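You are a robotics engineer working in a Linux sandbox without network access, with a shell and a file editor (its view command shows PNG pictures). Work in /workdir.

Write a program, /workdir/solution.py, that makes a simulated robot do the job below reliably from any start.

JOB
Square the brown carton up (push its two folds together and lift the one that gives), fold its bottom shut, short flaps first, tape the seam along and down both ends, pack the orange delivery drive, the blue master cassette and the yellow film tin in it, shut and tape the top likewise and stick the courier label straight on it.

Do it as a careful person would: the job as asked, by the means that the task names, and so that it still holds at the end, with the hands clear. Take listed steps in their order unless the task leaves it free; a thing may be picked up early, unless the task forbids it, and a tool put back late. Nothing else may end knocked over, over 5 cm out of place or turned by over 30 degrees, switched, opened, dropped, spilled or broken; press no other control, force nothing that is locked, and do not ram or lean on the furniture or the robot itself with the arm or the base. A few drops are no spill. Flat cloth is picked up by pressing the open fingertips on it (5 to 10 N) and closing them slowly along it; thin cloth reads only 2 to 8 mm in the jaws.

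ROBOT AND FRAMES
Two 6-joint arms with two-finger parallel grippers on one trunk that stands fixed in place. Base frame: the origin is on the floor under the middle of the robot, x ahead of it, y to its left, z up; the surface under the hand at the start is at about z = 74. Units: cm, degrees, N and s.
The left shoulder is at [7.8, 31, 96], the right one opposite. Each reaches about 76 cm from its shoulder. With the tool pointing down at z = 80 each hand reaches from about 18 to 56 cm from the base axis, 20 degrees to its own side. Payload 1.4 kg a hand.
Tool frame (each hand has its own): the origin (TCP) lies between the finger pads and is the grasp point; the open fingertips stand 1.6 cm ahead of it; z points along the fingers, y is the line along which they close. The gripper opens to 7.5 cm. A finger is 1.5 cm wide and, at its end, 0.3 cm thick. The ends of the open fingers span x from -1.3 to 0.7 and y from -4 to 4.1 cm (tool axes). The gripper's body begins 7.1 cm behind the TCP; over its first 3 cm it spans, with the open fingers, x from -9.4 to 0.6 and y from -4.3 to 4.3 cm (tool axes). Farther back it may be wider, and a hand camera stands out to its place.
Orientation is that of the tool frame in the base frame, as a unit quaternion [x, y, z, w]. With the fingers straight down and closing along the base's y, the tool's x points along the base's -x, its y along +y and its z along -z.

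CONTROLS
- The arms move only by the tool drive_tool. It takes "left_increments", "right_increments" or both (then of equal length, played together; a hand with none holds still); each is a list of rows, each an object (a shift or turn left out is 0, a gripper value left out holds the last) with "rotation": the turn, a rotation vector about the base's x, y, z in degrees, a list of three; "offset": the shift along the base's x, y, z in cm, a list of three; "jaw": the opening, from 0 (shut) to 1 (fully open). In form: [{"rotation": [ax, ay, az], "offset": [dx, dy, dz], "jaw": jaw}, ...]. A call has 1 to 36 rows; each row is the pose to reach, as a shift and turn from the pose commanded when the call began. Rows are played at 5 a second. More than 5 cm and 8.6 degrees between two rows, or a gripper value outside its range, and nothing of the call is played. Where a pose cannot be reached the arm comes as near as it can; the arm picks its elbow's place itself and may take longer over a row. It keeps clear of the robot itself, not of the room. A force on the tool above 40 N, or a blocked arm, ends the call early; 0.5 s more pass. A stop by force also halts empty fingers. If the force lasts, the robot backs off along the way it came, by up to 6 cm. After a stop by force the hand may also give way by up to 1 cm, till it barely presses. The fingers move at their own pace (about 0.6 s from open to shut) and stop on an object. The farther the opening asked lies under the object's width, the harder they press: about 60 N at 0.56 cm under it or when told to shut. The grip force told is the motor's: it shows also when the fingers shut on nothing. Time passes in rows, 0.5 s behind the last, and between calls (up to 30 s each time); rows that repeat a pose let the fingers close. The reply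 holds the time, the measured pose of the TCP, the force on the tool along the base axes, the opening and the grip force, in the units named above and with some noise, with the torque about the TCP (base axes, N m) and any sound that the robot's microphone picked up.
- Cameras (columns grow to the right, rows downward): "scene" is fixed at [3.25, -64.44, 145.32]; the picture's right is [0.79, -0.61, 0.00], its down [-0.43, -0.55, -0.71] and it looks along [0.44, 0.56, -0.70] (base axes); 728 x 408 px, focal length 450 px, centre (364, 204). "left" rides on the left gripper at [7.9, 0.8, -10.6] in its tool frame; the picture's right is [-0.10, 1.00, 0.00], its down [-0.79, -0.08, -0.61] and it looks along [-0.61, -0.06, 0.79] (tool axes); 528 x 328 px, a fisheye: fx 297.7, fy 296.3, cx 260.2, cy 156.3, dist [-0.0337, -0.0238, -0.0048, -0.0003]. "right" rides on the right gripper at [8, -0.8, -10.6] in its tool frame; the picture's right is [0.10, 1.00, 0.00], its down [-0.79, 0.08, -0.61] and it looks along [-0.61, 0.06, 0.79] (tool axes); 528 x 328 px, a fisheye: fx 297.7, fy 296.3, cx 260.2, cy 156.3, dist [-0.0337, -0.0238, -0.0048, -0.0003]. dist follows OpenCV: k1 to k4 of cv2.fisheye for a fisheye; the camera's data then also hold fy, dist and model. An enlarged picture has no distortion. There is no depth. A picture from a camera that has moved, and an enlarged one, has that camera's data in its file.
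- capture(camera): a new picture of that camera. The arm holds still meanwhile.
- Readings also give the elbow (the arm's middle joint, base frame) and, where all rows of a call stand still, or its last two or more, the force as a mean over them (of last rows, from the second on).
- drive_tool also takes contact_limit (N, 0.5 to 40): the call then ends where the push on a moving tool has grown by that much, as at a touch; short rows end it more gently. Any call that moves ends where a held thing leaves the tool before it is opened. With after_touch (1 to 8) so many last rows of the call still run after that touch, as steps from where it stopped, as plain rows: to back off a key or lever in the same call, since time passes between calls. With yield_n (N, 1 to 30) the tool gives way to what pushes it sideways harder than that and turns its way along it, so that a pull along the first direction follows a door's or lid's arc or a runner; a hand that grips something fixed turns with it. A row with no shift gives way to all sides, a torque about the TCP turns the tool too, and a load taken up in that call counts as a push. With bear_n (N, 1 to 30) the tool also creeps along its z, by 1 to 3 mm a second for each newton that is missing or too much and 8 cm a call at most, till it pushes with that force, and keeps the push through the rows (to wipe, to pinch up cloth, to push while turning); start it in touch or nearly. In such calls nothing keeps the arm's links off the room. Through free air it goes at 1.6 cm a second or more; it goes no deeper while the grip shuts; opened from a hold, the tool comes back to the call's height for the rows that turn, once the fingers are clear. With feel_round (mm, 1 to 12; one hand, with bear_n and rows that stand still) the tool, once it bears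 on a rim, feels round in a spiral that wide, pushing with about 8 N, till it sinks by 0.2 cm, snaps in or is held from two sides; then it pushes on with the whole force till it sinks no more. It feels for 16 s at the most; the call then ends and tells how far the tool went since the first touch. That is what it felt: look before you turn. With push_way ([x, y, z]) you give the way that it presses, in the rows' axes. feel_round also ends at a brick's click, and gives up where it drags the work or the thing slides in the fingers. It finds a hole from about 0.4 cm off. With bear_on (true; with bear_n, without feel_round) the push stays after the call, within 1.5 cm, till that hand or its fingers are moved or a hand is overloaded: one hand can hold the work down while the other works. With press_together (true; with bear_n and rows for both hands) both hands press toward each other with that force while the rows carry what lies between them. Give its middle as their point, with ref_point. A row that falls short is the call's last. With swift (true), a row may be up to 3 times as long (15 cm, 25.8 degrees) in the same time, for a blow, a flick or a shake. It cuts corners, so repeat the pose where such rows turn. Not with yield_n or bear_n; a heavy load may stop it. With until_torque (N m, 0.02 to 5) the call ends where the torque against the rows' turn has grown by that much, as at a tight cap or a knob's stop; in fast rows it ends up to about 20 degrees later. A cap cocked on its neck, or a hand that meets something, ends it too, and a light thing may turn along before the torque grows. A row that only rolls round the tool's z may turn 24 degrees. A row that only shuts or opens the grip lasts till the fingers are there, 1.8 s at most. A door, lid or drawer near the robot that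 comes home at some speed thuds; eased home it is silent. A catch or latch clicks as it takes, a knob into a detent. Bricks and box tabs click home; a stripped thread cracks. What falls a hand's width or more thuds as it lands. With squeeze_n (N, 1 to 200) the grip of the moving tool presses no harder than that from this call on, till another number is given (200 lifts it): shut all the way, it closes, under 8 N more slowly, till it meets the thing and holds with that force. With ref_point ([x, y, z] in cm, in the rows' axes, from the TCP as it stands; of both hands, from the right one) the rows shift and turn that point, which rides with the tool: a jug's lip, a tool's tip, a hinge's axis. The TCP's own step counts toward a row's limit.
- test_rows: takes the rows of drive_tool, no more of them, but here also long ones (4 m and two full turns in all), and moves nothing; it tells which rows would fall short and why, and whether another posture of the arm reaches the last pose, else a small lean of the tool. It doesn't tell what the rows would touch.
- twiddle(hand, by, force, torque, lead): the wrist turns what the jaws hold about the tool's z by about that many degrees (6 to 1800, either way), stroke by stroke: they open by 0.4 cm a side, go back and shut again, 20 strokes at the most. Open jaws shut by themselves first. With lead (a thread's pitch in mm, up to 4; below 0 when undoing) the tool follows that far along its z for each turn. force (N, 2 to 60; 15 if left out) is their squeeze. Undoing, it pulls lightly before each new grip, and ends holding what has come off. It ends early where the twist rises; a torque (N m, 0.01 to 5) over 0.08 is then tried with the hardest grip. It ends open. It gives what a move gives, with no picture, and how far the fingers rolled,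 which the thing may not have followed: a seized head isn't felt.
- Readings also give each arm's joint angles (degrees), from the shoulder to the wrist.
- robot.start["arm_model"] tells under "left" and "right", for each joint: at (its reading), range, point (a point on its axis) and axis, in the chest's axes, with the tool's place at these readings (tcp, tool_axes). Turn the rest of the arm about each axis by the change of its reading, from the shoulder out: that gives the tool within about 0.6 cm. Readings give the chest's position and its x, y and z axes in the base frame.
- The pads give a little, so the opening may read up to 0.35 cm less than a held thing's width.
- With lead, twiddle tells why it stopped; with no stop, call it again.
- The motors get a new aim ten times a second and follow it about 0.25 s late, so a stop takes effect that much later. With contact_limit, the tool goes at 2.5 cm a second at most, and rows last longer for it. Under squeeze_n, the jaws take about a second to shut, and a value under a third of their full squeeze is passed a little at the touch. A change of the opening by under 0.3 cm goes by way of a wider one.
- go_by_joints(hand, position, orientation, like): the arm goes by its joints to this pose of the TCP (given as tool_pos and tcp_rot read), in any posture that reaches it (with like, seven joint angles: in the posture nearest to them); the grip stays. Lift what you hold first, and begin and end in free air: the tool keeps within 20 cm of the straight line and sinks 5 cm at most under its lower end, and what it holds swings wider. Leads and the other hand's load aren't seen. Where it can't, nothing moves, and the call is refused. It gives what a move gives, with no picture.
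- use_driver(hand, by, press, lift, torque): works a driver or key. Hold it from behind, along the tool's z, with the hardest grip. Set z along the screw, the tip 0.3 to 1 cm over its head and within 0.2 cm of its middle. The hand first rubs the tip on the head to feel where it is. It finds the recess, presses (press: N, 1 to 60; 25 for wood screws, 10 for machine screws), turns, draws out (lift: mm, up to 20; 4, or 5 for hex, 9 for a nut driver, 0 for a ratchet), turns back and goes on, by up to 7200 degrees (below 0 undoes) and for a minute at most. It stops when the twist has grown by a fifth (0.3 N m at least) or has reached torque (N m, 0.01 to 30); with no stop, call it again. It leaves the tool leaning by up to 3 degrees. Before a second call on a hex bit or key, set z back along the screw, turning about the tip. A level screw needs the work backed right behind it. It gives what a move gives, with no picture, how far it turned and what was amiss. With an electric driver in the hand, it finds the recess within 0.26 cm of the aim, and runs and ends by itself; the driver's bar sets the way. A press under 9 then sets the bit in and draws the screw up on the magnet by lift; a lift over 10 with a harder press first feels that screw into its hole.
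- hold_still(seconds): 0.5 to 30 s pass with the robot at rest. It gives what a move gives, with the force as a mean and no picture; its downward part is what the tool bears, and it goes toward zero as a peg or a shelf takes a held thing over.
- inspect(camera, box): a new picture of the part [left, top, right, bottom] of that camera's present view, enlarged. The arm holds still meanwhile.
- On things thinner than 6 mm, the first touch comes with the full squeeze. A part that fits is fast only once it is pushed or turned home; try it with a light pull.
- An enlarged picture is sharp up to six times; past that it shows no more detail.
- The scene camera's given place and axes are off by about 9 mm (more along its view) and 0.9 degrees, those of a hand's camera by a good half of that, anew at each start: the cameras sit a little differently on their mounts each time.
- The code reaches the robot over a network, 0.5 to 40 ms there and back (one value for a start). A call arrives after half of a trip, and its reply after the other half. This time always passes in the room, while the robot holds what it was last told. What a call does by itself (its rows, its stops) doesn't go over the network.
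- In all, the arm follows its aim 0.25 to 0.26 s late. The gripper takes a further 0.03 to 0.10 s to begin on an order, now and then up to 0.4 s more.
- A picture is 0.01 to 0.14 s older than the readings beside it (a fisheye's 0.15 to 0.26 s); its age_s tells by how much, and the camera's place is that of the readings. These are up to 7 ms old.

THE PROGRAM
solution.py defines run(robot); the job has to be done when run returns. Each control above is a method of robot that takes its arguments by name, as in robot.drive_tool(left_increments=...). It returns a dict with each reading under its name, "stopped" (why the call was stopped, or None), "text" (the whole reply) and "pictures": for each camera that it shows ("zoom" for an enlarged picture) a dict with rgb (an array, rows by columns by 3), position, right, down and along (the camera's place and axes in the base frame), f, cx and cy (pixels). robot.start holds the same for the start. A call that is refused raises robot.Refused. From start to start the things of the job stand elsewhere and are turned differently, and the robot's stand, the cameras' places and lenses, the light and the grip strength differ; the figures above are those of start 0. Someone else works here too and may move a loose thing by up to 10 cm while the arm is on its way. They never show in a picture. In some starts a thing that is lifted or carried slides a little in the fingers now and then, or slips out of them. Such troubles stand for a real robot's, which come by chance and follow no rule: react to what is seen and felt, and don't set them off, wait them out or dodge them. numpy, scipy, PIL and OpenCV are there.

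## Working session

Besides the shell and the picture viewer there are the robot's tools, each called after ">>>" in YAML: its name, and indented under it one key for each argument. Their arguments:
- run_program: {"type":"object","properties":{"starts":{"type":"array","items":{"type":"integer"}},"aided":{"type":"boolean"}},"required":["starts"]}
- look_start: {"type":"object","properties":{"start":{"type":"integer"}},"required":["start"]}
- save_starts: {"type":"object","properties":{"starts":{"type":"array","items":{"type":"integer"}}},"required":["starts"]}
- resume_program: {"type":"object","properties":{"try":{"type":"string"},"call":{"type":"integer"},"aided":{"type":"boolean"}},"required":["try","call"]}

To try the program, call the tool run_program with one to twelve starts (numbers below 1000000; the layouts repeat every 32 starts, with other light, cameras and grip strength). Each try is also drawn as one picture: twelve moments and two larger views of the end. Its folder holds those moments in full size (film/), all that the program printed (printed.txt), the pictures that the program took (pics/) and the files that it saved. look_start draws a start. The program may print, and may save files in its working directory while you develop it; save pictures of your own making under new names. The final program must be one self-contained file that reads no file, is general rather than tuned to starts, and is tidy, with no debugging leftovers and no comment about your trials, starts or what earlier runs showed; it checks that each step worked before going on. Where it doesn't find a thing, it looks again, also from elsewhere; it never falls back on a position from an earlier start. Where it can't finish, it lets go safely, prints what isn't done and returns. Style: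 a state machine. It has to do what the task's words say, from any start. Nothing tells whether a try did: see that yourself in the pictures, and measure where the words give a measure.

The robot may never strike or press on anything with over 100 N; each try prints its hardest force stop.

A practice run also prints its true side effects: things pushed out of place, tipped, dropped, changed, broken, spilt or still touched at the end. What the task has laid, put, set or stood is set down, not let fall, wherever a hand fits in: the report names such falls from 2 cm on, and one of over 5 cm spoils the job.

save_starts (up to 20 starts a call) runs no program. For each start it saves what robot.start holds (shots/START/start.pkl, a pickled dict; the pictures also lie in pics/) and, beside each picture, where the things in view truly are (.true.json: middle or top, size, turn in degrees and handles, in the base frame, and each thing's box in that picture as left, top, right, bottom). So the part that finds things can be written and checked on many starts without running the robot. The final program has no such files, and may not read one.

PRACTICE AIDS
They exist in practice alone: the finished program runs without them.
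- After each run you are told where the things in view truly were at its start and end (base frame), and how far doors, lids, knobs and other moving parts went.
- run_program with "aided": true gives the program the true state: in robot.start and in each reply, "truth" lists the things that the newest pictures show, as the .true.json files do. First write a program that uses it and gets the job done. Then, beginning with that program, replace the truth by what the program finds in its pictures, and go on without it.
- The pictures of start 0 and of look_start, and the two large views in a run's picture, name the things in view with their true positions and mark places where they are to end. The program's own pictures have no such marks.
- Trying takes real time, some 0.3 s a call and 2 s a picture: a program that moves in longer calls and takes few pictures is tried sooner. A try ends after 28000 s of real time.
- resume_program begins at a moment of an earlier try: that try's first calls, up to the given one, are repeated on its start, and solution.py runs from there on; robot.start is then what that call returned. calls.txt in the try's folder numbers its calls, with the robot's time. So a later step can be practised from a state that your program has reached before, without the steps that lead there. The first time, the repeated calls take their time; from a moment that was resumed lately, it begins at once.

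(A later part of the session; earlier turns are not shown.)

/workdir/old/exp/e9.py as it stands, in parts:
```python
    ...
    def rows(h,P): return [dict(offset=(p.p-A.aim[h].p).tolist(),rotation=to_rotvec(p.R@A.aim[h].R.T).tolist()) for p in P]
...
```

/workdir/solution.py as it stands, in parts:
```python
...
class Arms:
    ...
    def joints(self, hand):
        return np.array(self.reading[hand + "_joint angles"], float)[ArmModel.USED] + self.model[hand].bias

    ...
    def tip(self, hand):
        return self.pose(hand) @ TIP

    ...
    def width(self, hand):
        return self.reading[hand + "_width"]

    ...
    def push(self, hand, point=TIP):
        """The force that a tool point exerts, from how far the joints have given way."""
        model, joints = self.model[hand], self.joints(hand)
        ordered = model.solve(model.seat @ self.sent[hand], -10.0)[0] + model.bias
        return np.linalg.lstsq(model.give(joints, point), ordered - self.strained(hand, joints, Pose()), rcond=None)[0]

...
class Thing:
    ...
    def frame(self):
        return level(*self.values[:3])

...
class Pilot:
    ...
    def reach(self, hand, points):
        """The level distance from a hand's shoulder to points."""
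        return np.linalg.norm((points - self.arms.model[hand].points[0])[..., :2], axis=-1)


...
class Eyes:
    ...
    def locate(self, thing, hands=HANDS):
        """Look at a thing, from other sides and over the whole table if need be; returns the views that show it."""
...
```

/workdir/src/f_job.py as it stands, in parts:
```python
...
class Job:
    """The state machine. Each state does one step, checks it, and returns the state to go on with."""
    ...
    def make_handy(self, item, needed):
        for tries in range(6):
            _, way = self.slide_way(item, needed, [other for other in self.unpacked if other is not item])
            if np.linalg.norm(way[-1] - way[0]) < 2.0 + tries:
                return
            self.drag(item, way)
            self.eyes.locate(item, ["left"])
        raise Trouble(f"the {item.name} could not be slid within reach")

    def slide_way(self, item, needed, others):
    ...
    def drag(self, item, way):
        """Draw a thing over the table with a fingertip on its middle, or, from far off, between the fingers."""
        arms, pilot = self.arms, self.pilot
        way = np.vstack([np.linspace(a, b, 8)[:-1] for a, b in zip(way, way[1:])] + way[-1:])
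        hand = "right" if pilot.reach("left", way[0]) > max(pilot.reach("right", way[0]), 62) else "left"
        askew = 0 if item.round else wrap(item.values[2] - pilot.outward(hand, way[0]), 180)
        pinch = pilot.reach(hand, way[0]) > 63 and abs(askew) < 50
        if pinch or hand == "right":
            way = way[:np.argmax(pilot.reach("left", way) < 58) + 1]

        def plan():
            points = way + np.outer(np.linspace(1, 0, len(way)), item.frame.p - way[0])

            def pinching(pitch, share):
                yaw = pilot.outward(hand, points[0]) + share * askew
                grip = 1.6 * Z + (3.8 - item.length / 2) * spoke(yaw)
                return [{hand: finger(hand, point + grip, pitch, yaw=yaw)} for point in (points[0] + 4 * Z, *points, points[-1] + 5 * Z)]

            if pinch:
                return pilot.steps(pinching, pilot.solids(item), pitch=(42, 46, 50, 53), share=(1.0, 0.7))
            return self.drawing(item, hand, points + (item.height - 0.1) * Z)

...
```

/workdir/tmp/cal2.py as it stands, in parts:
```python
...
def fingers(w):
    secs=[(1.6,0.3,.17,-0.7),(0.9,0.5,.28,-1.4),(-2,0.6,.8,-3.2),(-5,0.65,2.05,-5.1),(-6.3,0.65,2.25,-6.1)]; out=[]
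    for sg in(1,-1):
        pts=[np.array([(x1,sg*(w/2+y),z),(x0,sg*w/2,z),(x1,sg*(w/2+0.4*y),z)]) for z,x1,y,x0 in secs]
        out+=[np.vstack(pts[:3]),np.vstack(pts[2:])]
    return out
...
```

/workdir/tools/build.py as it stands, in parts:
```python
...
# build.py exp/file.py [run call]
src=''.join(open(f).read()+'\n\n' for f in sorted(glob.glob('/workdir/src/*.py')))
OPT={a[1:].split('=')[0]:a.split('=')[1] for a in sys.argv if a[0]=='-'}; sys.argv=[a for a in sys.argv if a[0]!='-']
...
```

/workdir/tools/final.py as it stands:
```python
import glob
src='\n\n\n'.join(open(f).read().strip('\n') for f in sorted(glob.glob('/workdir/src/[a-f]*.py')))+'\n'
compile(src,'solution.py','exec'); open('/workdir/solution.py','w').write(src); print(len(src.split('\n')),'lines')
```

View /tmp/a.png

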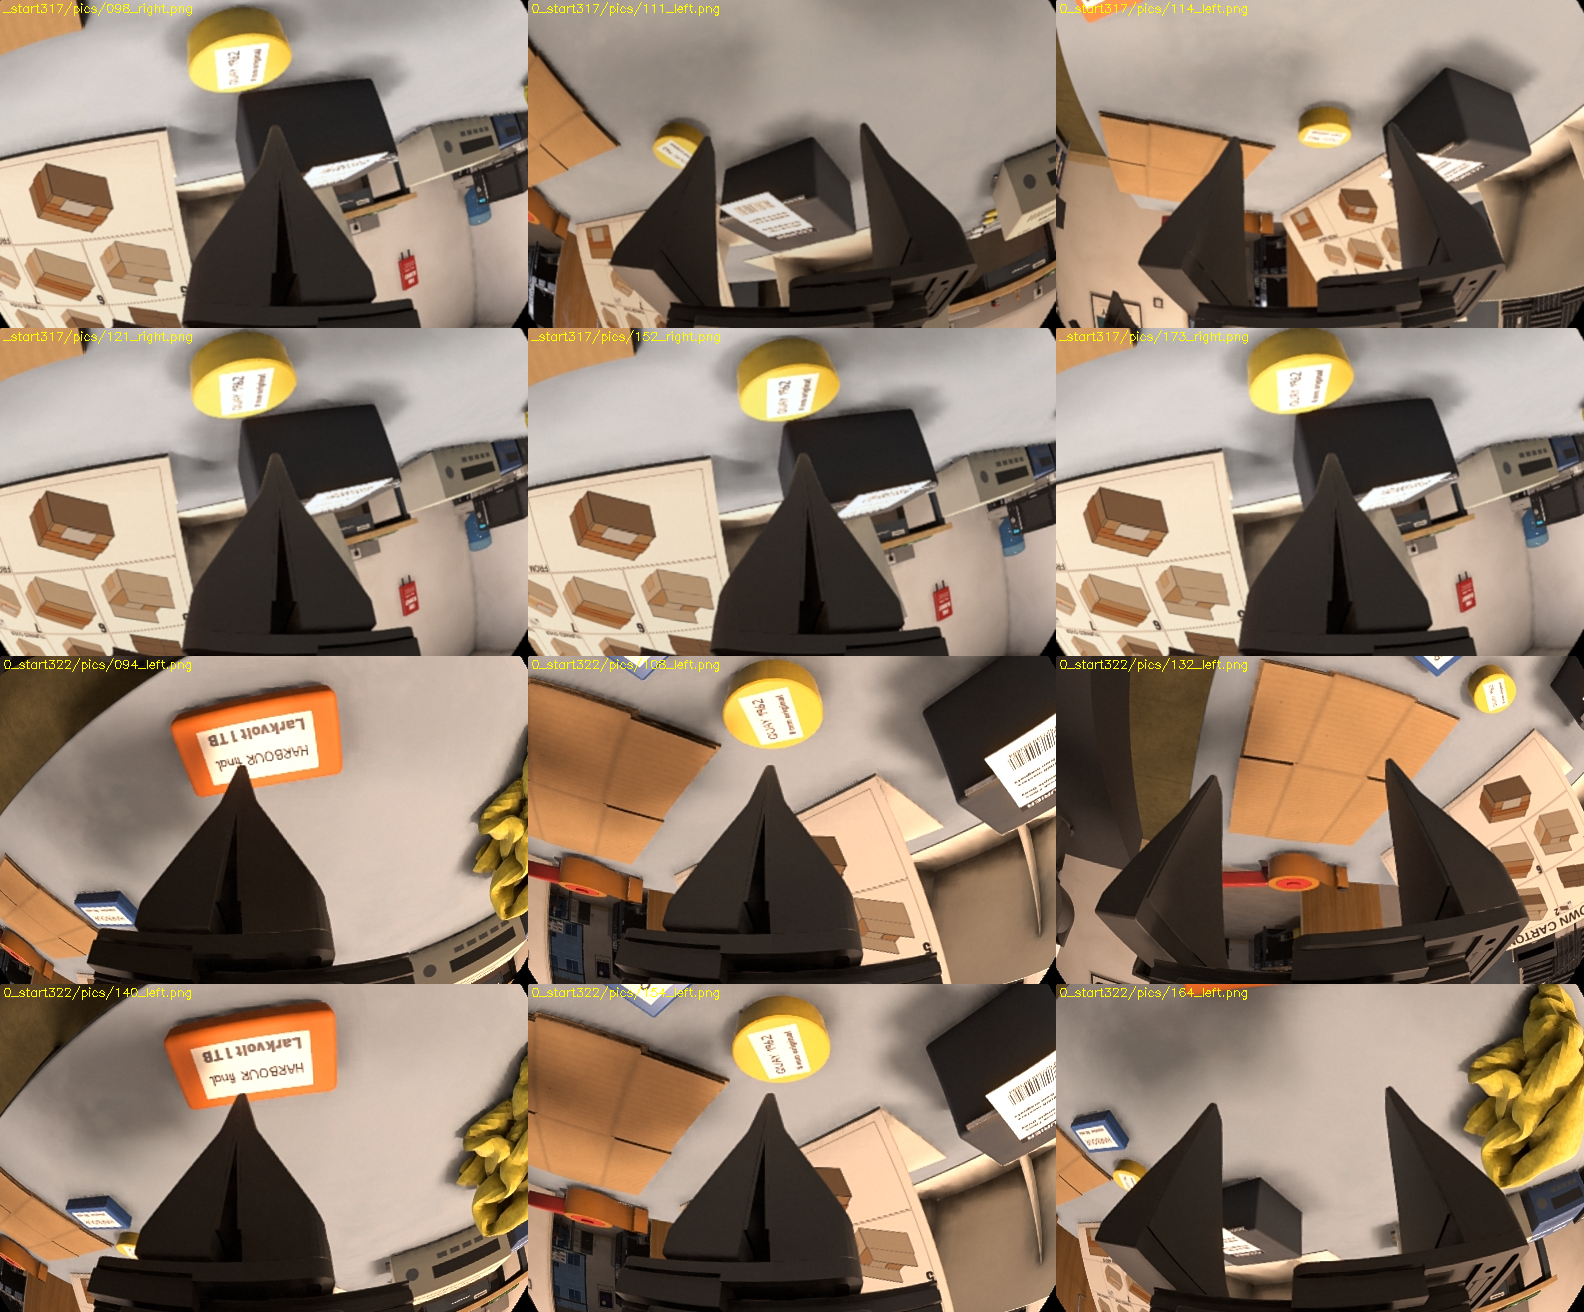

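```bash
cd /workdir; sed -n '/^class Item/,/^class [A-HJ-Z]/p' solution.py | head -70; sed -n '/^def finger/,/^def [a-eg-z]/p' solution.py | head -22; sed -n '/^class Arms/,/^class [B-Z]/p' solution.py | head -150; sed -n '/    def choose/,/    def steps/p' solution.py; sed -n '/    def margin/,/    def choose/p' solution.py | head -30; grep -n "Item(" solution.py; cat runs/090_start322/pics/108_left.json | head -c 700; ls -d runs/*start{2,34,66,130,226,29,61,157,253} 2>/dev/null | tail -14 | tr '\n' ' '
```

```text
class Item(Thing):
    """A thing to pack. It lies in the carton `place` cm from the middle and `layer` cm over the floor."""

    LANE = -1.1  # the line along the carton on which the hand fits between the long flaps

    def __init__(self, name, colour, size, sticker, place, layer=0.0):
        self.length, self.width, self.height = size
        self.colour, self.place, self.layer, self.round = colour, place, layer, self.length == self.width
        self.offset, self.set_down = max(2.5 - abs(place), 0), False  # the offset of the fingers from its middle
        self.radius = self.width / 2 if self.round else math.hypot(self.length, self.width) / 2
        body = drum(0, 0, self.radius, (0, self.height)) if self.round else block(self.height / 2 * Z, *np.diag(size) / 2)
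        super().__init__(name, [body, block(self.height * Z, *np.diag([*sticker, 0.05]) / 2)], {colour: [0], "pale": [1]})

    def tumbled(self):
        """From now on it may lie with its sticker down."""
        self.guises = [self, Thing(self.name, self.own_parts, {self.colour: [0]})]


class Gun(Thing):
def finger(hand, at, pitch=0.0, tilt=0.0, force=NOTHING, yaw=0.0, roll=0.0):
    """The pose with the fingertips at `at`: pitched to point ahead, and tilted out to the hand's own side."""
    axes = turn(Z, yaw) @ turn(Y, -pitch) @ turn(X, -SIDE[hand] * tilt) @ turn(Z, -SIDE[hand] * roll) @ DOWN
    return placing(TIP, at, axes, force)


def within(frame, *steps):
def finger_parts(opening):
    """The fingers as the hand's camera sees them, in the tool frame."""
    sections = ((1.6, 0.3, 0.17, -0.7), (0.9, 0.5, 0.28, -1.4), (-2, 0.6, 0.8, -3.2), (-5, 0.65, 2.05, -5.1), (-6.3, 0.65, 2.25, -6.1))
    rings = np.array([[(front, thick, z), (back, 0, z), (front, 0.4 * thick, z)] for z, front, thick, back in sections]) + opening / 2 * Y
    return [np.vstack(some) * (1, side, 1) for side in (1, -1) for some in (rings[:3], rings[2:])]


class Eyes:
    """Takes pictures and finds the things in them."""

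    # How far off things may be: an arm's joints, its seat's shift and tilt, and its camera's turn; the scene camera's pose.
    FIXES = {**dict.fromkeys(HANDS, (0.5, 0.8, 0.5, 3, 2, 3, 1.2, 0.6, 0.6, 0.4, 1.2, 0.4, 0.4, 0.4)),
             "scene": (0.7, 0.7, 0.7, 0.5, 0.5, 0.5)}
    CELL = 0.5
    MAP = np.stack(np.meshgrid(np.arange(16, 100, CELL), np.arange(-80, 65, CELL), TABLE, indexing="ij"), -1)[:, :, 0]
class Arms:
    """Both arms. A step, {hand: Pose}, tells where the tools are to be; the orders allow for the soft joints."""

    SHORTFALL = r"(left|right) hand out of reach.*?row (\d+).*?short by ([\d.]+) cm and ([\d.]+) degrees"

    def __init__(self, robot):
        self.robot, self.reading = robot, robot.start
        chest = Pose(robot.start["chest position"], np.array(robot.start["chest axes"]).T)
        self.model = {hand: ArmModel(robot.start["arm_model"][hand], chest) for hand in HANDS}
        self.load = {hand: (0.0, NOTHING) for hand in HANDS}  # weight carried, and where in the tool
        self.aim, self.sent, self.heard = {}, {}, []
        self.adrift = {}  # by how many cm the commanded pose is in doubt, after stops and rows that fell short
        for hand in HANDS:
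            self.take_as_read(hand)

    def take_as_read(self, hand, adrift=0.0):
        self.aim[hand], self.sent[hand], self.adrift[hand] = self.pose(hand), self.read_pose(hand), adrift

    def anchor(self, hand):
        """Make a hand's commanded pose known again, by ordering outright the pose that it is read at."""
        if self.adrift[hand]:
            position, orientation, joints = (self.reading[hand + name] for name in ("_tool_pos", "_tcp_rot", "_joint angles"))
            self.take_as_read(hand)
            with contextlib.suppress(self.robot.Refused):
                self.reading = self.robot.go_by_joints(hand=hand, position=position, orientation=orientation, like=joints)

    def read_pose(self, hand):
        return Pose(self.reading[hand + "_tool_pos"], Rotation.from_quat(self.reading[hand + "_tcp_rot"]).as_matrix())

    def rest(self):
        self.reading = self.robot.hold_still(seconds=0.5)

    def joints(self, hand):
        return np.array(self.reading[hand + "_joint angles"], float)[ArmModel.USED] + self.model[hand].bias

    def pose(self, hand):
        return self.model[hand].chain(self.joints(hand))[0]

    def tip(self, hand):
        return self.pose(hand) @ TIP

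    def lag(self):
        """How far fingertips are from where they are meant to be."""
        return max(np.linalg.norm(self.tip(hand) - self.aim[hand] @ TIP) for hand in HANDS)

    def width(self, hand):
        return self.reading[hand + "_width"]

    def strained(self, hand, joints, pose):
        """The joint angles to order so that the arm rests at `joints` with its load and the pose's force."""
        model, (weight, centre) = self.model[hand], self.load[hand]
        pushes = ((pose.force, pose.point), (weight * Z, centre))
        return joints + sum(model.give(joints, point) @ force for force, point in pushes if force.any())

    def order(self, hand, pose):
        model = self.model[hand]
        joints = self.strained(hand, model.solve(pose, 4.0)[0], pose)
        if model.room(joints) < 3.0:
            joints = model.solve(model.chain(joints)[0])[0]
        return model.seat.inv() @ model.chain(joints - model.bias)[0]

    def push(self, hand, point=TIP):
        """The force that a tool point exerts, from how far the joints have given way."""
        model, joints = self.model[hand], self.joints(hand)
        ordered = model.solve(model.seat @ self.sent[hand], -10.0)[0] + model.bias
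        return np.linalg.lstsq(model.give(joints, point), ordered - self.strained(hand, joints, Pose()), rcond=None)[0]

    def span(self, hand, first, second):
        """The shift, the turn and the greatest change of a joint between two orders."""
        model = self.model[hand]
        return vec(*first.gap(second), np.abs(model.posture(model.seat @ first) - model.posture(model.seat @ second)).max())

    def move(self, *steps, speed=15.0, spin=38.0, stride=90.0, jaws=None, dwell=0, **options):
        """Go straight through the steps at cm/s and degrees/s, and at most `stride` degrees of a joint to a row.

        `jaws` gives openings in cm.
        """
        jaws = jaws or {}
        path = [{hand: self.aim[hand] for hand in HANDS if any(hand in step for step in (jaws, *steps))}]
        clock = [0.0]
        for step in steps or [{}]:
            pairs = [(path[-1][hand], pose) for hand, pose in step.items()]
            times = [max(*a.gap(b) / (speed, spin), np.linalg.norm(a.force - b.force) / (3 * speed)) for a, b in pairs]
            clock.append(clock[-1] + max(times + [1e-3]))
            path.append({**path[-1], **step})
        rows = [{hand: self.sent[hand] for hand in path[0]}]
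        for moment in np.linspace(0, clock[-1], math.ceil(5 * clock[-1]) + 1)[1:]:
            leg, share = divmod(np.interp(moment, clock, np.arange(len(clock))) - 1e-9, 1)
            before, after, last = path[int(leg)], path[int(leg) + 1], rows[-1]
            row = {hand: self.order(hand, before[hand].toward(after[hand], share)) for hand in last}
            parts = int(np.max([self.span(hand, last[hand], row[hand]) / (4.9, 8.4, stride) for hand in last])) + 1
            rows += [{hand: last[hand].toward(row[hand], (k + 1) / parts) for hand in last} for k in range(parts)]
        rows = rows[1:] + rows[-1:] * dwell
        for chunk in np.array_split(rows, math.ceil(len(rows) / 36)):
            self.play(chunk, jaws, options)
        self.aim.update(path[-1])

    def play(self, rows, jaws, options):
        call = {}
        for hand in rows[0]:
            begin = self.sent[hand]
            jaw = {"jaw": float(jaws[hand] / OPENING)} if hand in jaws else {}
            call[hand + "_increments"] = [{"offset": (row[hand].p - begin.p).tolist(),
                                           "rotation": to_rotvec(row[hand].R @ begin.R.T).tolist(), **jaw} for row in rows]
        self.reading = self.robot.drive_tool(**call, **options)
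        self.heard.append(str(self.reading.get("heard") or ""))
        if self.reading["stopped"]:
            for hand in HANDS:
                self.take_as_read(hand, 1.0)
            raise Trouble(self.reading["stopped"])
        played = len(rows)
        for hand, row, length, angle in re.findall(self.SHORTFALL, self.reading["text"]):
            played = min(played, int(row))
            self.adrift[hand] += 0.1 + float(length) + float(angle) / 8
        self.sent.update(rows[played - 1])
        if max(self.adrift.values()) > 4.0:
            for hand in rows[0]:
                self.anchor(hand)
                self.aim[hand] = self.pose(hand)
            raise Trouble("a pose was out of reach")
        if played < len(rows):
            self.play(rows[played:], jaws, options)


# ---------------------------------------------------------------- things

CORNERS = np.array(list(itertools.product((-1.0, 1.0), repeat=3)))


def block(centre, *halves):
    """Corners of a block, from its centre and three half edges."""
    return centre + CORNERS @ np.array(halves, float)


def slab(xs, ys, zs):
    return np.array(list(itertools.product(xs, ys, zs)), float)


def sheet(length, width):
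    """A grid of points on a rectangle round the origin."""
    steps = np.linspace(-0.5, 0.5, 60)
    return slab(length * steps, width * steps, [0]).reshape(60, 60, 3)


def drum(x, y, radius, zs):
    return np.array([vec(x, y, z) + radius * spoke(angle) for z in zs for angle in range(0, 360, 15)])


class Thing:
    def choose(self, plan, avoid=None, opening=0.0, **ranges):
        """The values, early in their ranges, with which plan(**values) gives steps with ample room; and that room."""
        best = (-math.inf, None, None)
        beside = {hand: self.balls(hand, self.arms.joints(hand), self.arms.width(hand)) for hand in HANDS if self.busy(hand)}
        for ranks in sorted(itertools.product(*(range(len(values)) for values in ranges.values())), key=sum):
            cost, room = 0.08 * sum(ranks), self.AMPLE
            if room - cost <= best[0]:
                break
            choice = {name: values[rank] for (name, values), rank in zip(ranges.items(), ranks)}
            for step in plan(**choice):
                room = min(room, self.margin(step, avoid, opening, beside))
                if room - cost <= best[0]:
                    break
            else:
                best = (room - cost, choice, room)
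        return best[1:]

    def steps(self, plan, *rooms, **ranges):
    def margin(self, step, avoid=None, opening=0.0, beside=None):
        """The least room in cm at a step, to joint limits (at five degrees a cm), the robot, the table and solids.

        `beside` holds the balls of hands that stay where they are.
        """
        rooms, shapes = [], dict(beside or {})
        for hand, pose in step.items():
            model = self.arms.model[hand]
            joints = model.posture(pose)
            centres, radii = self.balls(hand, joints, opening)
            short = np.linalg.norm(centres[:2].mean(0) - pose @ self.HAND[:2, :3].mean(0))
            rooms.append((centres[:, 2] - radii)[self.FINGERS:len(self.HAND)].min() - TABLE + 1.0)
            if avoid:
                rooms.append((avoid.distance(centres) - radii).min())
            ordered = self.arms.strained(hand, joints, pose)
            if pose.force.any():
                centres = self.balls(hand, ordered, opening)[0]
            shapes[hand] = (centres, radii)
            trunk = np.linalg.norm(np.maximum(centres[:, ::2] - (14.2, 84.5), 0), axis=1)
            shoulder = np.linalg.norm(np.maximum(centres - model.points[0], (-99, -99, 4)) - 4 * Z, axis=1) - 5
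            pole = np.linalg.norm(centres[:, :2] - (-1.5, 0), axis=1) + 1.5
            rooms += [(np.min([trunk, shoulder, pole], 0) - radii).min() - 1.5,
                      min(model.room(joints) - 3, model.room(ordered) - 3, min(joints[2], ordered[2]) - self.ELBOW) / 5 - short]
        if len(shapes) == 2:
            rooms.append(self.apart(*shapes.values()))
        return min(rooms)

    @staticmethod
    def apart(first, second):
        distances = np.linalg.norm(first[0][:, None] - second[0], axis=-1)
385:class Item(Thing):
1275:        self.items = [Item("delivery drive", "orange", (9.1, 5.5, 2.0), (6.4, 3.7), 3.6),
1276:                      Item("film tin", "yellow", (5.5, 5.5, 2.1), (3.9, 2.8), -5.6),
1277:                      Item("master cassette", "blue", (7.5, 5.2, 1.7), (6.0, 3.6), 0.5, layer=2.1)]
{"position": [38.63, 4.08, 88.14], "right": [0.6811, 0.7321, 0.0147], "down": [0.2778, -0.277, 0.9198], "along": [0.6775, -0.6223, -0.3921], "f": 297.7, "cx": 260.2, "cy": 156.3, "fy": 296.3, "dist": [-0.0337, -0.0238, -0.0048, -0.0003], "model": "fisheye", "age_s": 0.187}runs/063_start2 runs/064_start2 runs/065_start2 runs/066_start2 runs/067_start2 runs/074_start34 runs/076_start66 runs/081_start29 runs/082_start29 runs/082_start61 runs/083_start130 runs/085_start157 runs/086_start226 runs/088_start253 
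```

```bash
cd /workdir; sed -n '/^class View/,/^class [A-UW-Z]/p' solution.py | head -80; sed -n '/^class Eyes/,/    def tape_contrast/p' solution.py | head -210
```

```text
class View:
    """A picture with its camera. `doubt` is how far the camera may be off, in cm and degrees."""

    def __init__(self, rgb, pose, focal, centre, doubt, dist=None, seen=None, grey=None):
        self.rgb, self.pose, self.focal, self.centre, self.doubt, self.dist = rgb, pose, focal, centre, doubt, dist
        self.seen = np.ones(rgb.shape[:2], np.uint8) if seen is None else seen
        self.smooth = cv2.GaussianBlur(rgb.astype(np.float32), (0, 0), 0.9)
        self.camera = self.angles = None  # which camera took it, and the joints of its arm as read
        logs = np.log(self.smooth + 4)
        if grey is None:
            pale = logs[(np.abs(np.diff(logs)).max(-1) < 0.25) & (self.smooth.min(-1) > 70)]
            grey = np.median(pale[np.argsort(pale[:, 0] - pale[:, 2])[:len(pale) * 2 // 3]], 0) if len(pale) > 99 else np.full(3, 5.0)
        self.grey = grey  # the table's colour
        red, green = np.moveaxis(-np.diff(logs - grey), -1, 0).astype(np.float32)
        self.hue, self.strength = np.degrees(np.arctan2(green, red)), np.hypot(red, green)
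        self.light = np.exp((logs - grey).max(-1)).astype(np.float32)

    @classmethod
    def of(cls, picture, doubt):
        axes = np.array([picture["right"], picture["down"], picture["along"]], float).T
        return cls(np.ascontiguousarray(picture["rgb"]),
                   Pose(picture["position"], Rotation.from_matrix(axes).as_matrix()),
                   vec(picture["f"], picture.get("fy", picture["f"])), vec(picture["cx"], picture["cy"]) - 0.5, doubt,
                   np.array(picture["dist"], float) if picture.get("model") == "fisheye" else None)

    def _bent(self, angle):
        return angle * np.polyval([*self.dist[::-1], 1.0], angle ** 2)

    def project(self, points, pose=None):
        """Pixels of base-frame points."""
        local = (pose or self.pose).inv() @ points
        if self.dist is None:
            return local[..., :2] / np.maximum(local[..., 2:], 1.0) * self.focal + self.centre
        radius = np.maximum(np.linalg.norm(local[..., :2], axis=-1, keepdims=True), 1e-9)
        angle = np.minimum(np.arctan2(radius, local[..., 2:]), 1.35)
        return local[..., :2] / radius * self._bent(angle) * self.focal + self.centre

    def rays(self, pixels):
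        flat = (np.asarray(pixels, float) - self.centre) / self.focal
        if self.dist is not None:
            radius = np.maximum(np.linalg.norm(flat, axis=-1, keepdims=True), 1e-9)
            angles = np.linspace(0, 1.35, 300)
            flat = flat / radius * np.tan(np.interp(radius, self._bent(angles), angles))
        return np.concatenate([flat, np.ones_like(flat[..., :1])], -1) @ self.pose.R.T

    def hide(self, centres, radii):
        """Mark what lies behind these balls as not seen."""
        rows, columns = self.seen.shape
        rays = self.rays(np.stack(np.meshgrid(np.arange(1.5, columns, 4), np.arange(1.5, rows, 4)), -1))
        centres = centres - self.pose.p
        along = rays @ centres.T / np.linalg.norm(rays, axis=-1, keepdims=True)
        free = (along < np.sqrt(np.maximum((centres ** 2).sum(1) - radii ** 2, 0))).all(-1)
        self.seen &= cv2.resize(free.astype(np.uint8), (columns, rows), interpolation=cv2.INTER_NEAREST)

    def sample(self, points, image=None):
        """An image's values at a grid of base-frame points; 0 outside it."""
        pixels = self.project(points).astype(np.float32)
        return cv2.remap(self.rgb if image is None else image, pixels, None, cv2.INTER_LINEAR)

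    def facing(self, point, radius, half=200):
        """The picture as a straight lens aimed at `point` would show it, `radius` cm to all sides."""
        along = unit(point - self.pose.p)
        right = unit(np.cross(self.pose.R[:, 1], along))
        axes = np.array([right, np.cross(along, right), along]).T
        steps = np.arange(-half, half + 1) * radius / half
        grid = point + np.stack(np.meshgrid(steps, steps), -1) @ axes[:, :2].T
        focal = np.linalg.norm(point - self.pose.p) * half / radius
        seen = cv2.erode(self.sample(grid, self.seen), np.ones((5, 5), np.uint8))
        return View(self.sample(grid), Pose(self.pose.p, axes), vec(focal, focal), vec(half, half), self.doubt,
                    seen=seen, grey=self.grey)

    def colour(self, name):
        """For each pixel, from -1 (not that colour) to 1 (that colour); 0 where it is hidden."""
        if name in GREYS:
            share = np.minimum(ramp(self.light, *GREYS[name][:2]), ramp(self.strength, *GREYS[name][2:]))
        else:
            low, high, least, faint = COLOURS[name]
            red, green = ramp(self.smooth[..., 0], 230, 252), ramp(self.smooth[..., 1], 225, 250)
            washed = np.maximum(green, ramp(self.light, 0.85, 1.0) * float(ramp(np.exp(self.grey.max()), 205, 232)))
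            high, least = high + 20 * np.maximum(red, washed) + 15 * green, least + (faint - least) * washed
class Eyes:
    """Takes pictures and finds the things in them."""

    # How far off things may be: an arm's joints, its seat's shift and tilt, and its camera's turn; the scene camera's pose.
    FIXES = {**dict.fromkeys(HANDS, (0.5, 0.8, 0.5, 3, 2, 3, 1.2, 0.6, 0.6, 0.4, 1.2, 0.4, 0.4, 0.4)),
             "scene": (0.7, 0.7, 0.7, 0.5, 0.5, 0.5)}
    CELL = 0.5
    MAP = np.stack(np.meshgrid(np.arange(16, 100, CELL), np.arange(-80, 65, CELL), TABLE, indexing="ij"), -1)[:, :, 0]

    def __init__(self, arms, pilot):
        self.arms, self.pilot = arms, pilot
        self.mount = {}  # each camera's pose, a hand's in its tool frame
        self.fixes = {camera: np.zeros(len(spread)) for camera, spread in self.FIXES.items()}
        self.front = self.side = None  # x of the table's front edge, and y of its right one
        self.worktop = self.bare = None  # on the map: where the job's things may lie, and the distance to other things

    # ---- pictures

    def view(self, camera, picture):
        """A picture just taken, with the camera where the calibration puts it and the robot's own parts marked."""
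        arms, view = self.arms, View.of(picture, (0.2, 0.2) if camera == "scene" else (0.15, 0.35))
        view.camera = camera
        if camera in HANDS:
            fingers = finger_parts(max(arms.width(camera), 0))
            view.pose = self.mount.get(camera) or arms.read_pose(camera).inv() @ view.pose
            view.seen[int(view.project(vec(0.6, 0, -5.8))[1]):] = 0
            sighting = Sighting(view, {"dark": range(4)})
            if camera not in self.mount:
                sighting.spread = np.repeat((0.35, 0.2), 3)
                refine([sighting], lambda _: fingers, vec(0), np.eye(1), (25, 18, 14, 10, 7, 5, 4, 3))
            view.seen &= 1 - cv2.dilate(sighting.silhouette(fingers, range(4), sighting.shift)[0], np.ones((11, 11), np.uint8))
            view.pose, view.angles = sighting.camera(sighting.shift), arms.joints(camera) - arms.model[camera].bias
        self.mount.setdefault(camera, view.pose)
        self.place(view)
        for hand in set(HANDS) - {camera}:
            centres, radii = self.pilot.balls(hand, arms.joints(hand), arms.width(hand), laden=False)
            links = np.vstack([np.linspace(end, centres[-1], 9) for end in (arms.model[hand].points[0], centres[-4])])
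            view.hide(np.vstack([centres, links]), np.r_[radii + 1.8, [5.0] * len(links)])
        return view

    def place(self, view):
        """Set a view's pose by the calibration; returns how it shifts and turns with each of its camera's fixes."""
        fixes, mount = self.fixes[view.camera], self.mount[view.camera]
        if view.camera not in HANDS:
            view.pose = Pose(mount.p + fixes[:3], from_rotvec(fixes[3:]) @ mount.R)
            return np.eye(6)
        model = self.arms.model[view.camera]
        model.bias = fixes[:6].copy()
        model.seat = placing(model.points[0], model.points[0] + fixes[6:9], from_rotvec([*fixes[9:11], 0]))
        tool, points, axes = model.chain(view.angles + model.bias)
        view.pose = tool @ Pose(R=from_rotvec(fixes[11:])) @ mount
        points, axes = np.vstack([points, points[[0, 0]], [tool.p] * 3]), np.vstack([axes, X, Y, tool.R.T])
        return np.insert(np.hstack([np.radians(np.cross(axes, view.pose.p - points)), axes]), 6, np.eye(3, 6), 0).T

    def look(self, cameras):
        self.arms.rest()
        return [self.view(camera, self.arms.robot.capture(camera=camera)["pictures"][camera]) for camera in cameras]

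    def lookout(self, targets, radius, aside=0, lean=10):
        """Take the empty hands to where their cameras see the targets past the open fingers, and take their pictures."""
        pilot, step, distance = self.pilot, {}, 22 + 0.9 * radius
        targets = {hand: target for hand, target in targets.items() if not len(pilot.cargo[hand])}

        def plan(hand, yaw, pitch, share):
            sight = vec(8.0, 0, -10.6) + share * distance * turn(Y, -np.clip(20 + radius, 25, 34)) @ Z
            axes = turn(Z, pilot.outward(hand, targets[hand]) - SIDE[hand] * yaw) @ turn(Y, -pitch) @ DOWN
            return [{**step, hand: placing(sight, targets[hand], axes)}]

        pitches = range(-20, 41, 5 if radius < 6 else 10)  # a small thing is better seen from afar than at a slant
        for hand in targets:
            (step,) = pilot.steps(plan, pilot.solids(), OPENING, hand=[hand], share=(1.0, 0.85, 1.2, 1.45),
                                  yaw=sorted(range(-60, max(aside, 60) + 1, 15), key=lambda yaw: abs(yaw - aside)),
                                  pitch=sorted(pitches, key=lambda pitch: abs(pitch - lean)))
        pilot.go(step, dict.fromkeys(targets, OPENING))
        return self.look(targets)

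    def mosaic(self, views, colour, height):
        """On the map, from -1 to 1, how well the views agree on a colour at a height over the table."""
        grid, votes, weights = self.MAP + height * Z, 0.0, 0.0
        for view in views:
            sharpness = (view.focal[0] / np.linalg.norm(grid - view.pose.p, axis=-1) / view.doubt[0]) ** 2
            votes = votes + sharpness * view.sample(grid, view.colour(colour))
            weights = weights + sharpness * view.sample(grid, view.seen.astype(np.float32))
        return votes / (weights + 3.0)

    # ---- finding one thing

    def search(self, thing, views, allowed, rest):
        """The values, with x and y where the map allows, at which a thing's patches match the views best from above."""
        parts = thing.parts([0, 0, 0, *rest])
        count = int((np.linalg.norm(np.vstack(parts)[:, :2], axis=1).max() + 3) / self.CELL)
        steps = np.arange(-count, count + 1) * self.CELL
        grid = slab(steps, steps, [0]).reshape(len(steps), len(steps), 3)
        layers, taken = [], np.False_
        for colour, chosen in reversed(thing.top_patches.items()):
            columns = Solids([np.vstack([parts[k] * (1, 1, 0) + z * Z for z in (-99, 99)]) for k in chosen])
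            distance = columns.distance(grid)
            inside, ring = distance < 0, (distance > 1) & (distance < 3) & (colour != "pale")
            template = (inside & ~taken) / (inside & ~taken).sum() - 0.5 * ring / max(ring.sum(), 1)
            layers.append((self.mosaic(views, colour, parts[chosen[0]][:, 2].max() - TABLE), template))
            taken = inside | taken
        best = (-math.inf, None)
        for yaw in thing.YAWS:
            spin = cv2.getRotationMatrix2D((count, count), yaw, 1)
            scores = sum(cv2.filter2D(votes, -1, cv2.warpAffine(template, spin, template.shape), borderType=cv2.BORDER_CONSTANT)
                         for votes, template in layers) + 9 * allowed
            if scores.max() > best[0]:
                best = (scores.max(), vec(*self.MAP.reshape(-1, 3)[scores.argmax(), :2], yaw, *rest))
        return best[1]

    @staticmethod
    def sightings(thing, views, values, spare=3.0, detail=10):
        middle, radius = thing.bounds(values)
        cuts = [view.facing(middle, radius + spare, int(detail * min(radius + spare, 20))) for view in views]
        return [Sighting(cut, thing.patches, thing.DOUBT) for cut in cuts if cut.seen.mean() > 0.25]

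    def fit(self, thing, views, guess):
        """The share of a thing's outline that agrees with the views near a guess, and its values there."""
        size, rough = len(guess), self.sightings(thing, views, guess, 6.0, 3)
        covering = climb(lambda tried: sum(sighting.cover(parts, sighting.shift) for parts in [thing.parts(tried)] for sighting in rough),
                         np.array(guess, float), np.diag((0.4, 0.4, 2.5, 2.5)[:size]))
        best, ties = (0.0, covering), np.diag(1 / vec(3, 3, 15, 10)[:size])
        for values, wide in ((covering, ()), (guess, (20, 14))):  # things of the same colour behind it can mislead the first
            if best[0] < 0.7 and (sightings := self.sightings(thing, views, values)):
                best = max(best, refine(sightings, thing.parts, values, ties, (*wide, 10, 7, 5, 4, 3))[::-1], key=lambda fit: fit[0])
        return best

    def seek(self, thing, views, allowed):
        """Fits at the places where the searches for a thing, in each of its guises and variants, end."""
        return [self.fit(guise, views, self.search(guise, views, allowed, rest)) for guise in thing.guises for rest in thing.variants()]

    def measure(self, thing, views):
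        """Bring a thing's values up to date from the views, searching near it if need be; tells if they show it."""
        fits = [self.fit(thing, views, thing.values)]
        if fits[0][0] < 0.75:
            fits += self.seek(thing, views, np.linalg.norm(self.MAP - thing.frame.p, axis=-1) < 14)
        share, values = max(fits, key=lambda fit: fit[0])
        if share > 0.4:
            thing.values = values
        return share > 0.4

    def locate(self, thing, hands=HANDS):
        """Look at a thing, from other sides and over the whole table if need be; returns the views that show it."""
        known = thing.values
        for aside, lean, wider in ((0, 10, 0), (35, 0, 8), (-35, 20, 8), (0, 0, 4), (20, 25, 0)):
            if wider == 4:
                _, thing.values = max(self.seek(thing, self.look_round(), self.worktop), key=lambda fit: fit[0])
            middle, radius = thing.bounds()
            views = self.lookout(dict.fromkeys(hands, middle), radius + wider, aside, lean)
            if len(hands) > 1 or wider:
                views += self.look(["scene"])
            if self.measure(thing, views) and np.linalg.norm(thing.bounds()[0] - middle) < 4 + wider:
                return views
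        thing.values = known
        raise Trouble(f"the {thing.name} was not found")

    @staticmethod
    def find_label(views, frame):
        """How well the colourless label stands out from the carton near a frame, from -1 to 1, and its yaw in the frame."""
        grid = sheet(12, 8)
        template = np.clip(4 * (np.abs(grid) - (5, 2.8, 1)).max(-1), -1, 1)
        colours = [(2 * ramp(view.strength, 0.2, 0.4) - 1) * view.seen for view in views]

        def match(values):
            points = frame @ Pose((*values[:2], 0), turn(Z, values[2])) @ grid
            return np.mean([template * view.sample(points, colour) for view, colour in zip(views, colours)])

        values = climb(match, np.zeros(3), np.diag((0.15, 0.15, 0.7)))
        return match(values), values[2]

    @staticmethod
    def tape_contrast(views, frame, xs):
```

```bash
cd /workdir; python3 - <<'E'
import re
p='src/f_job.py'; s=open(p).read()
def rep(a,b):
    global s
    assert s.count(a)==1,a
    s=s.replace(a,b)
rep('''            self.drag(item, way)
            self.eyes.locate(item, ["left"])
''','''            self.drag(item, way)
            self.eyes.locate(item, ["left"])
            item.balky |= math.dist(item.frame.p, way[0]) < 1.0
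''')
rep('''        """Draw a thing over the table with a fingertip on its middle, or, from far off, between the fingers."""''',
    '''        """Draw a thing over the table with a fingertip on its middle, or, if it is far off or balks, between the fingers."""''')
rep('''        pinch = pilot.reach(hand, way[0]) > 63 and abs(askew) < 50
        if pinch or hand == "right":
            way = way[:np.argmax(pilot.reach("left", way) < 58) + 1]
''','''        far = pilot.reach(hand, way[0]) > 63
        pinch = (far or item.balky) and abs(askew) < 50
        if (pinch and far) or hand == "right":
            way = way[:np.argmax(pilot.reach("left", way) < 58) + 1]
''')
rep('''pitch=(42, 46, 50, 53), share=(1.0, 0.7))''','''pitch=(42, 46, 50, 53, 35, 28, 20, 10), share=(1.0, 0.7))''')
open(p,'w').write(s)
import glob
for p in glob.glob('src/*.py'):
    s=open(p).read()
    a="        self.radius = self.width / 2 if self.round else"
    if a in s:
        rep(a,"        self.balky = False  # whether it has failed to follow a fingertip\n"+a); open(p,'w').write(s)
E
cat tools/build.py; cat > exp/c1.py <<'E'
def run(robot):
    job = Job(robot); arms = job.arms
    play, drag = arms.play, job.drag
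    state = {"on": False, "n": 0}
    def logged(rows, jaws, options):
        try:
            play(rows, jaws, options)
        finally:
            if state["on"]:
                for h in rows[0]:
                    if arms.tip(h)[2] < 82:
                        print("  ", h[0], len(rows), "tip", arms.tip(h).round(1), "push", arms.push(h).round(0), "F", arms.reading[h + "_force"], "w", arms.width(h), "elb", round(arms.joints(h)[2]), "STOP" if arms.reading["stopped"] else "")
    arms.play = logged
    def dragged(item, way):
        state["n"] += item.round
        if state["n"] > 5: raise SystemError
        print("drag", item.name, item.balky, np.round(way, 1)[:, :2].tolist(), "t", arms.reading["t"])
        state["on"] = item.round
        try: drag(item, way)
        finally: state["on"] = False
    job.drag = dragged
    def lay_out():
        print("cleared"); return None
    job.lay_out = lay_out
    try: job.run()
    except SystemError: print("cut")
E
python3 tools/final.py && cat exp/c1.py >> solution.py && python3 -c "import solution"; tail -40 solution.py | head -12
P=runs/090_start320/pics; ls $P/*.png | sed 's/.*\///;s/.png//' | sort -n | sed -n '75,215p' | tr '\n' ' '
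```

```text
import sys,glob
# build.py exp/file.py [run call]
src=''.join(open(f).read()+'\n\n' for f in sorted(glob.glob('/workdir/src/*.py')))
OPT={a[1:].split('=')[0]:a.split('=')[1] for a in sys.argv if a[0]=='-'}; sys.argv=[a for a in sys.argv if a[0]!='-']
res=(int(sys.argv[2].split(':')[0]),int(sys.argv[3]),(sys.argv[2]+':*').split(':')[1]) if len(sys.argv)>3 else None
src+='\nREPLICA=False\nRESUME=%r\nOPT=%r\n'%(res,OPT)+open(sys.argv[1]).read()+'''

def run(robot):
    s = Spy(robot, RESUME)
    try: main(s)
    except Exception:
        import traceback, sys; log('!', repr(sys.exc_info()[1]), ['%s:%d' % (f.name, f.lineno) for f in traceback.extract_tb(sys.exc_info()[2])[2:]])
    finally: s.save()
'''
open('/workdir/solution.py','w').write(src); compile(src,'solution.py','exec')
2182 lines
            print("Not done: the label does not lie straight on the lid.")
        return self.tidy

    def tidy(self):
        """Slide the gun back to where it lay and take the hands away."""
        self.eyes.locate(self.gun, ["right"])
        if (self.gun.frame.gap(self.gun_home) > (2.5, 12)).any():
            self.slide_gun(self.gun_home)
        self.pilot.park()
        return None


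325_right 327_scene 338_left 339_right 341_scene 353_left 354_right 356_scene 367_left 368_right 370_scene 381_right 385_right 391_left 395_left 454_left 455_right 457_scene 468_right 471_right 478_left 482_left 540_left 541_right 543_scene 554_right 557_right 563_left 568_left 651_left 652_right 654_scene 657_right 660_left 674_right 677_right 683_left 688_left 746_left 747_right 749_scene 760_right 763_right 769_left 773_left 843_left 844_right 846_scene 849_right 852_left 864_left 865_right 867_scene 882_left 883_right 885_scene 889_left 892_left 899_left 907_left 912_left 913_right 915_scene 919_left 922_left 929_left 937_left 941_left 942_right 944_scene 948_left 951_left 958_left 966_left 971_left 972_right 974_scene 981_left 982_right 984_scene 996_left 997_right 999_scene 1010_left 1011_right 1013_scene 1025_right 1028_right 1034_left 1038_left 1096_left 1097_right 1099_scene 1108_left 1109_right 1111_scene 1122_right 1125_right 1131_left 1150_left 1151_right 1153_scene 1164_right 1167_right 1169_scene 1172_right 1174_scene 1178_left 1179_right 1181_scene 1185_left 1186_right 1189_right 1191_scene 1194_right 1204_left 1205_right 1207_scene 1211_left 1212_right 1214_scene 1222_left 1223_right 1225_scene 1236_right 1239_right 1241_scene 1244_right 1246_scene 1250_left 1251_right 1253_scene 1257_left 1258_right 1261_right 1263_scene 1266_right 1277_left 1278_right 1280_scene 1284_left 
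```

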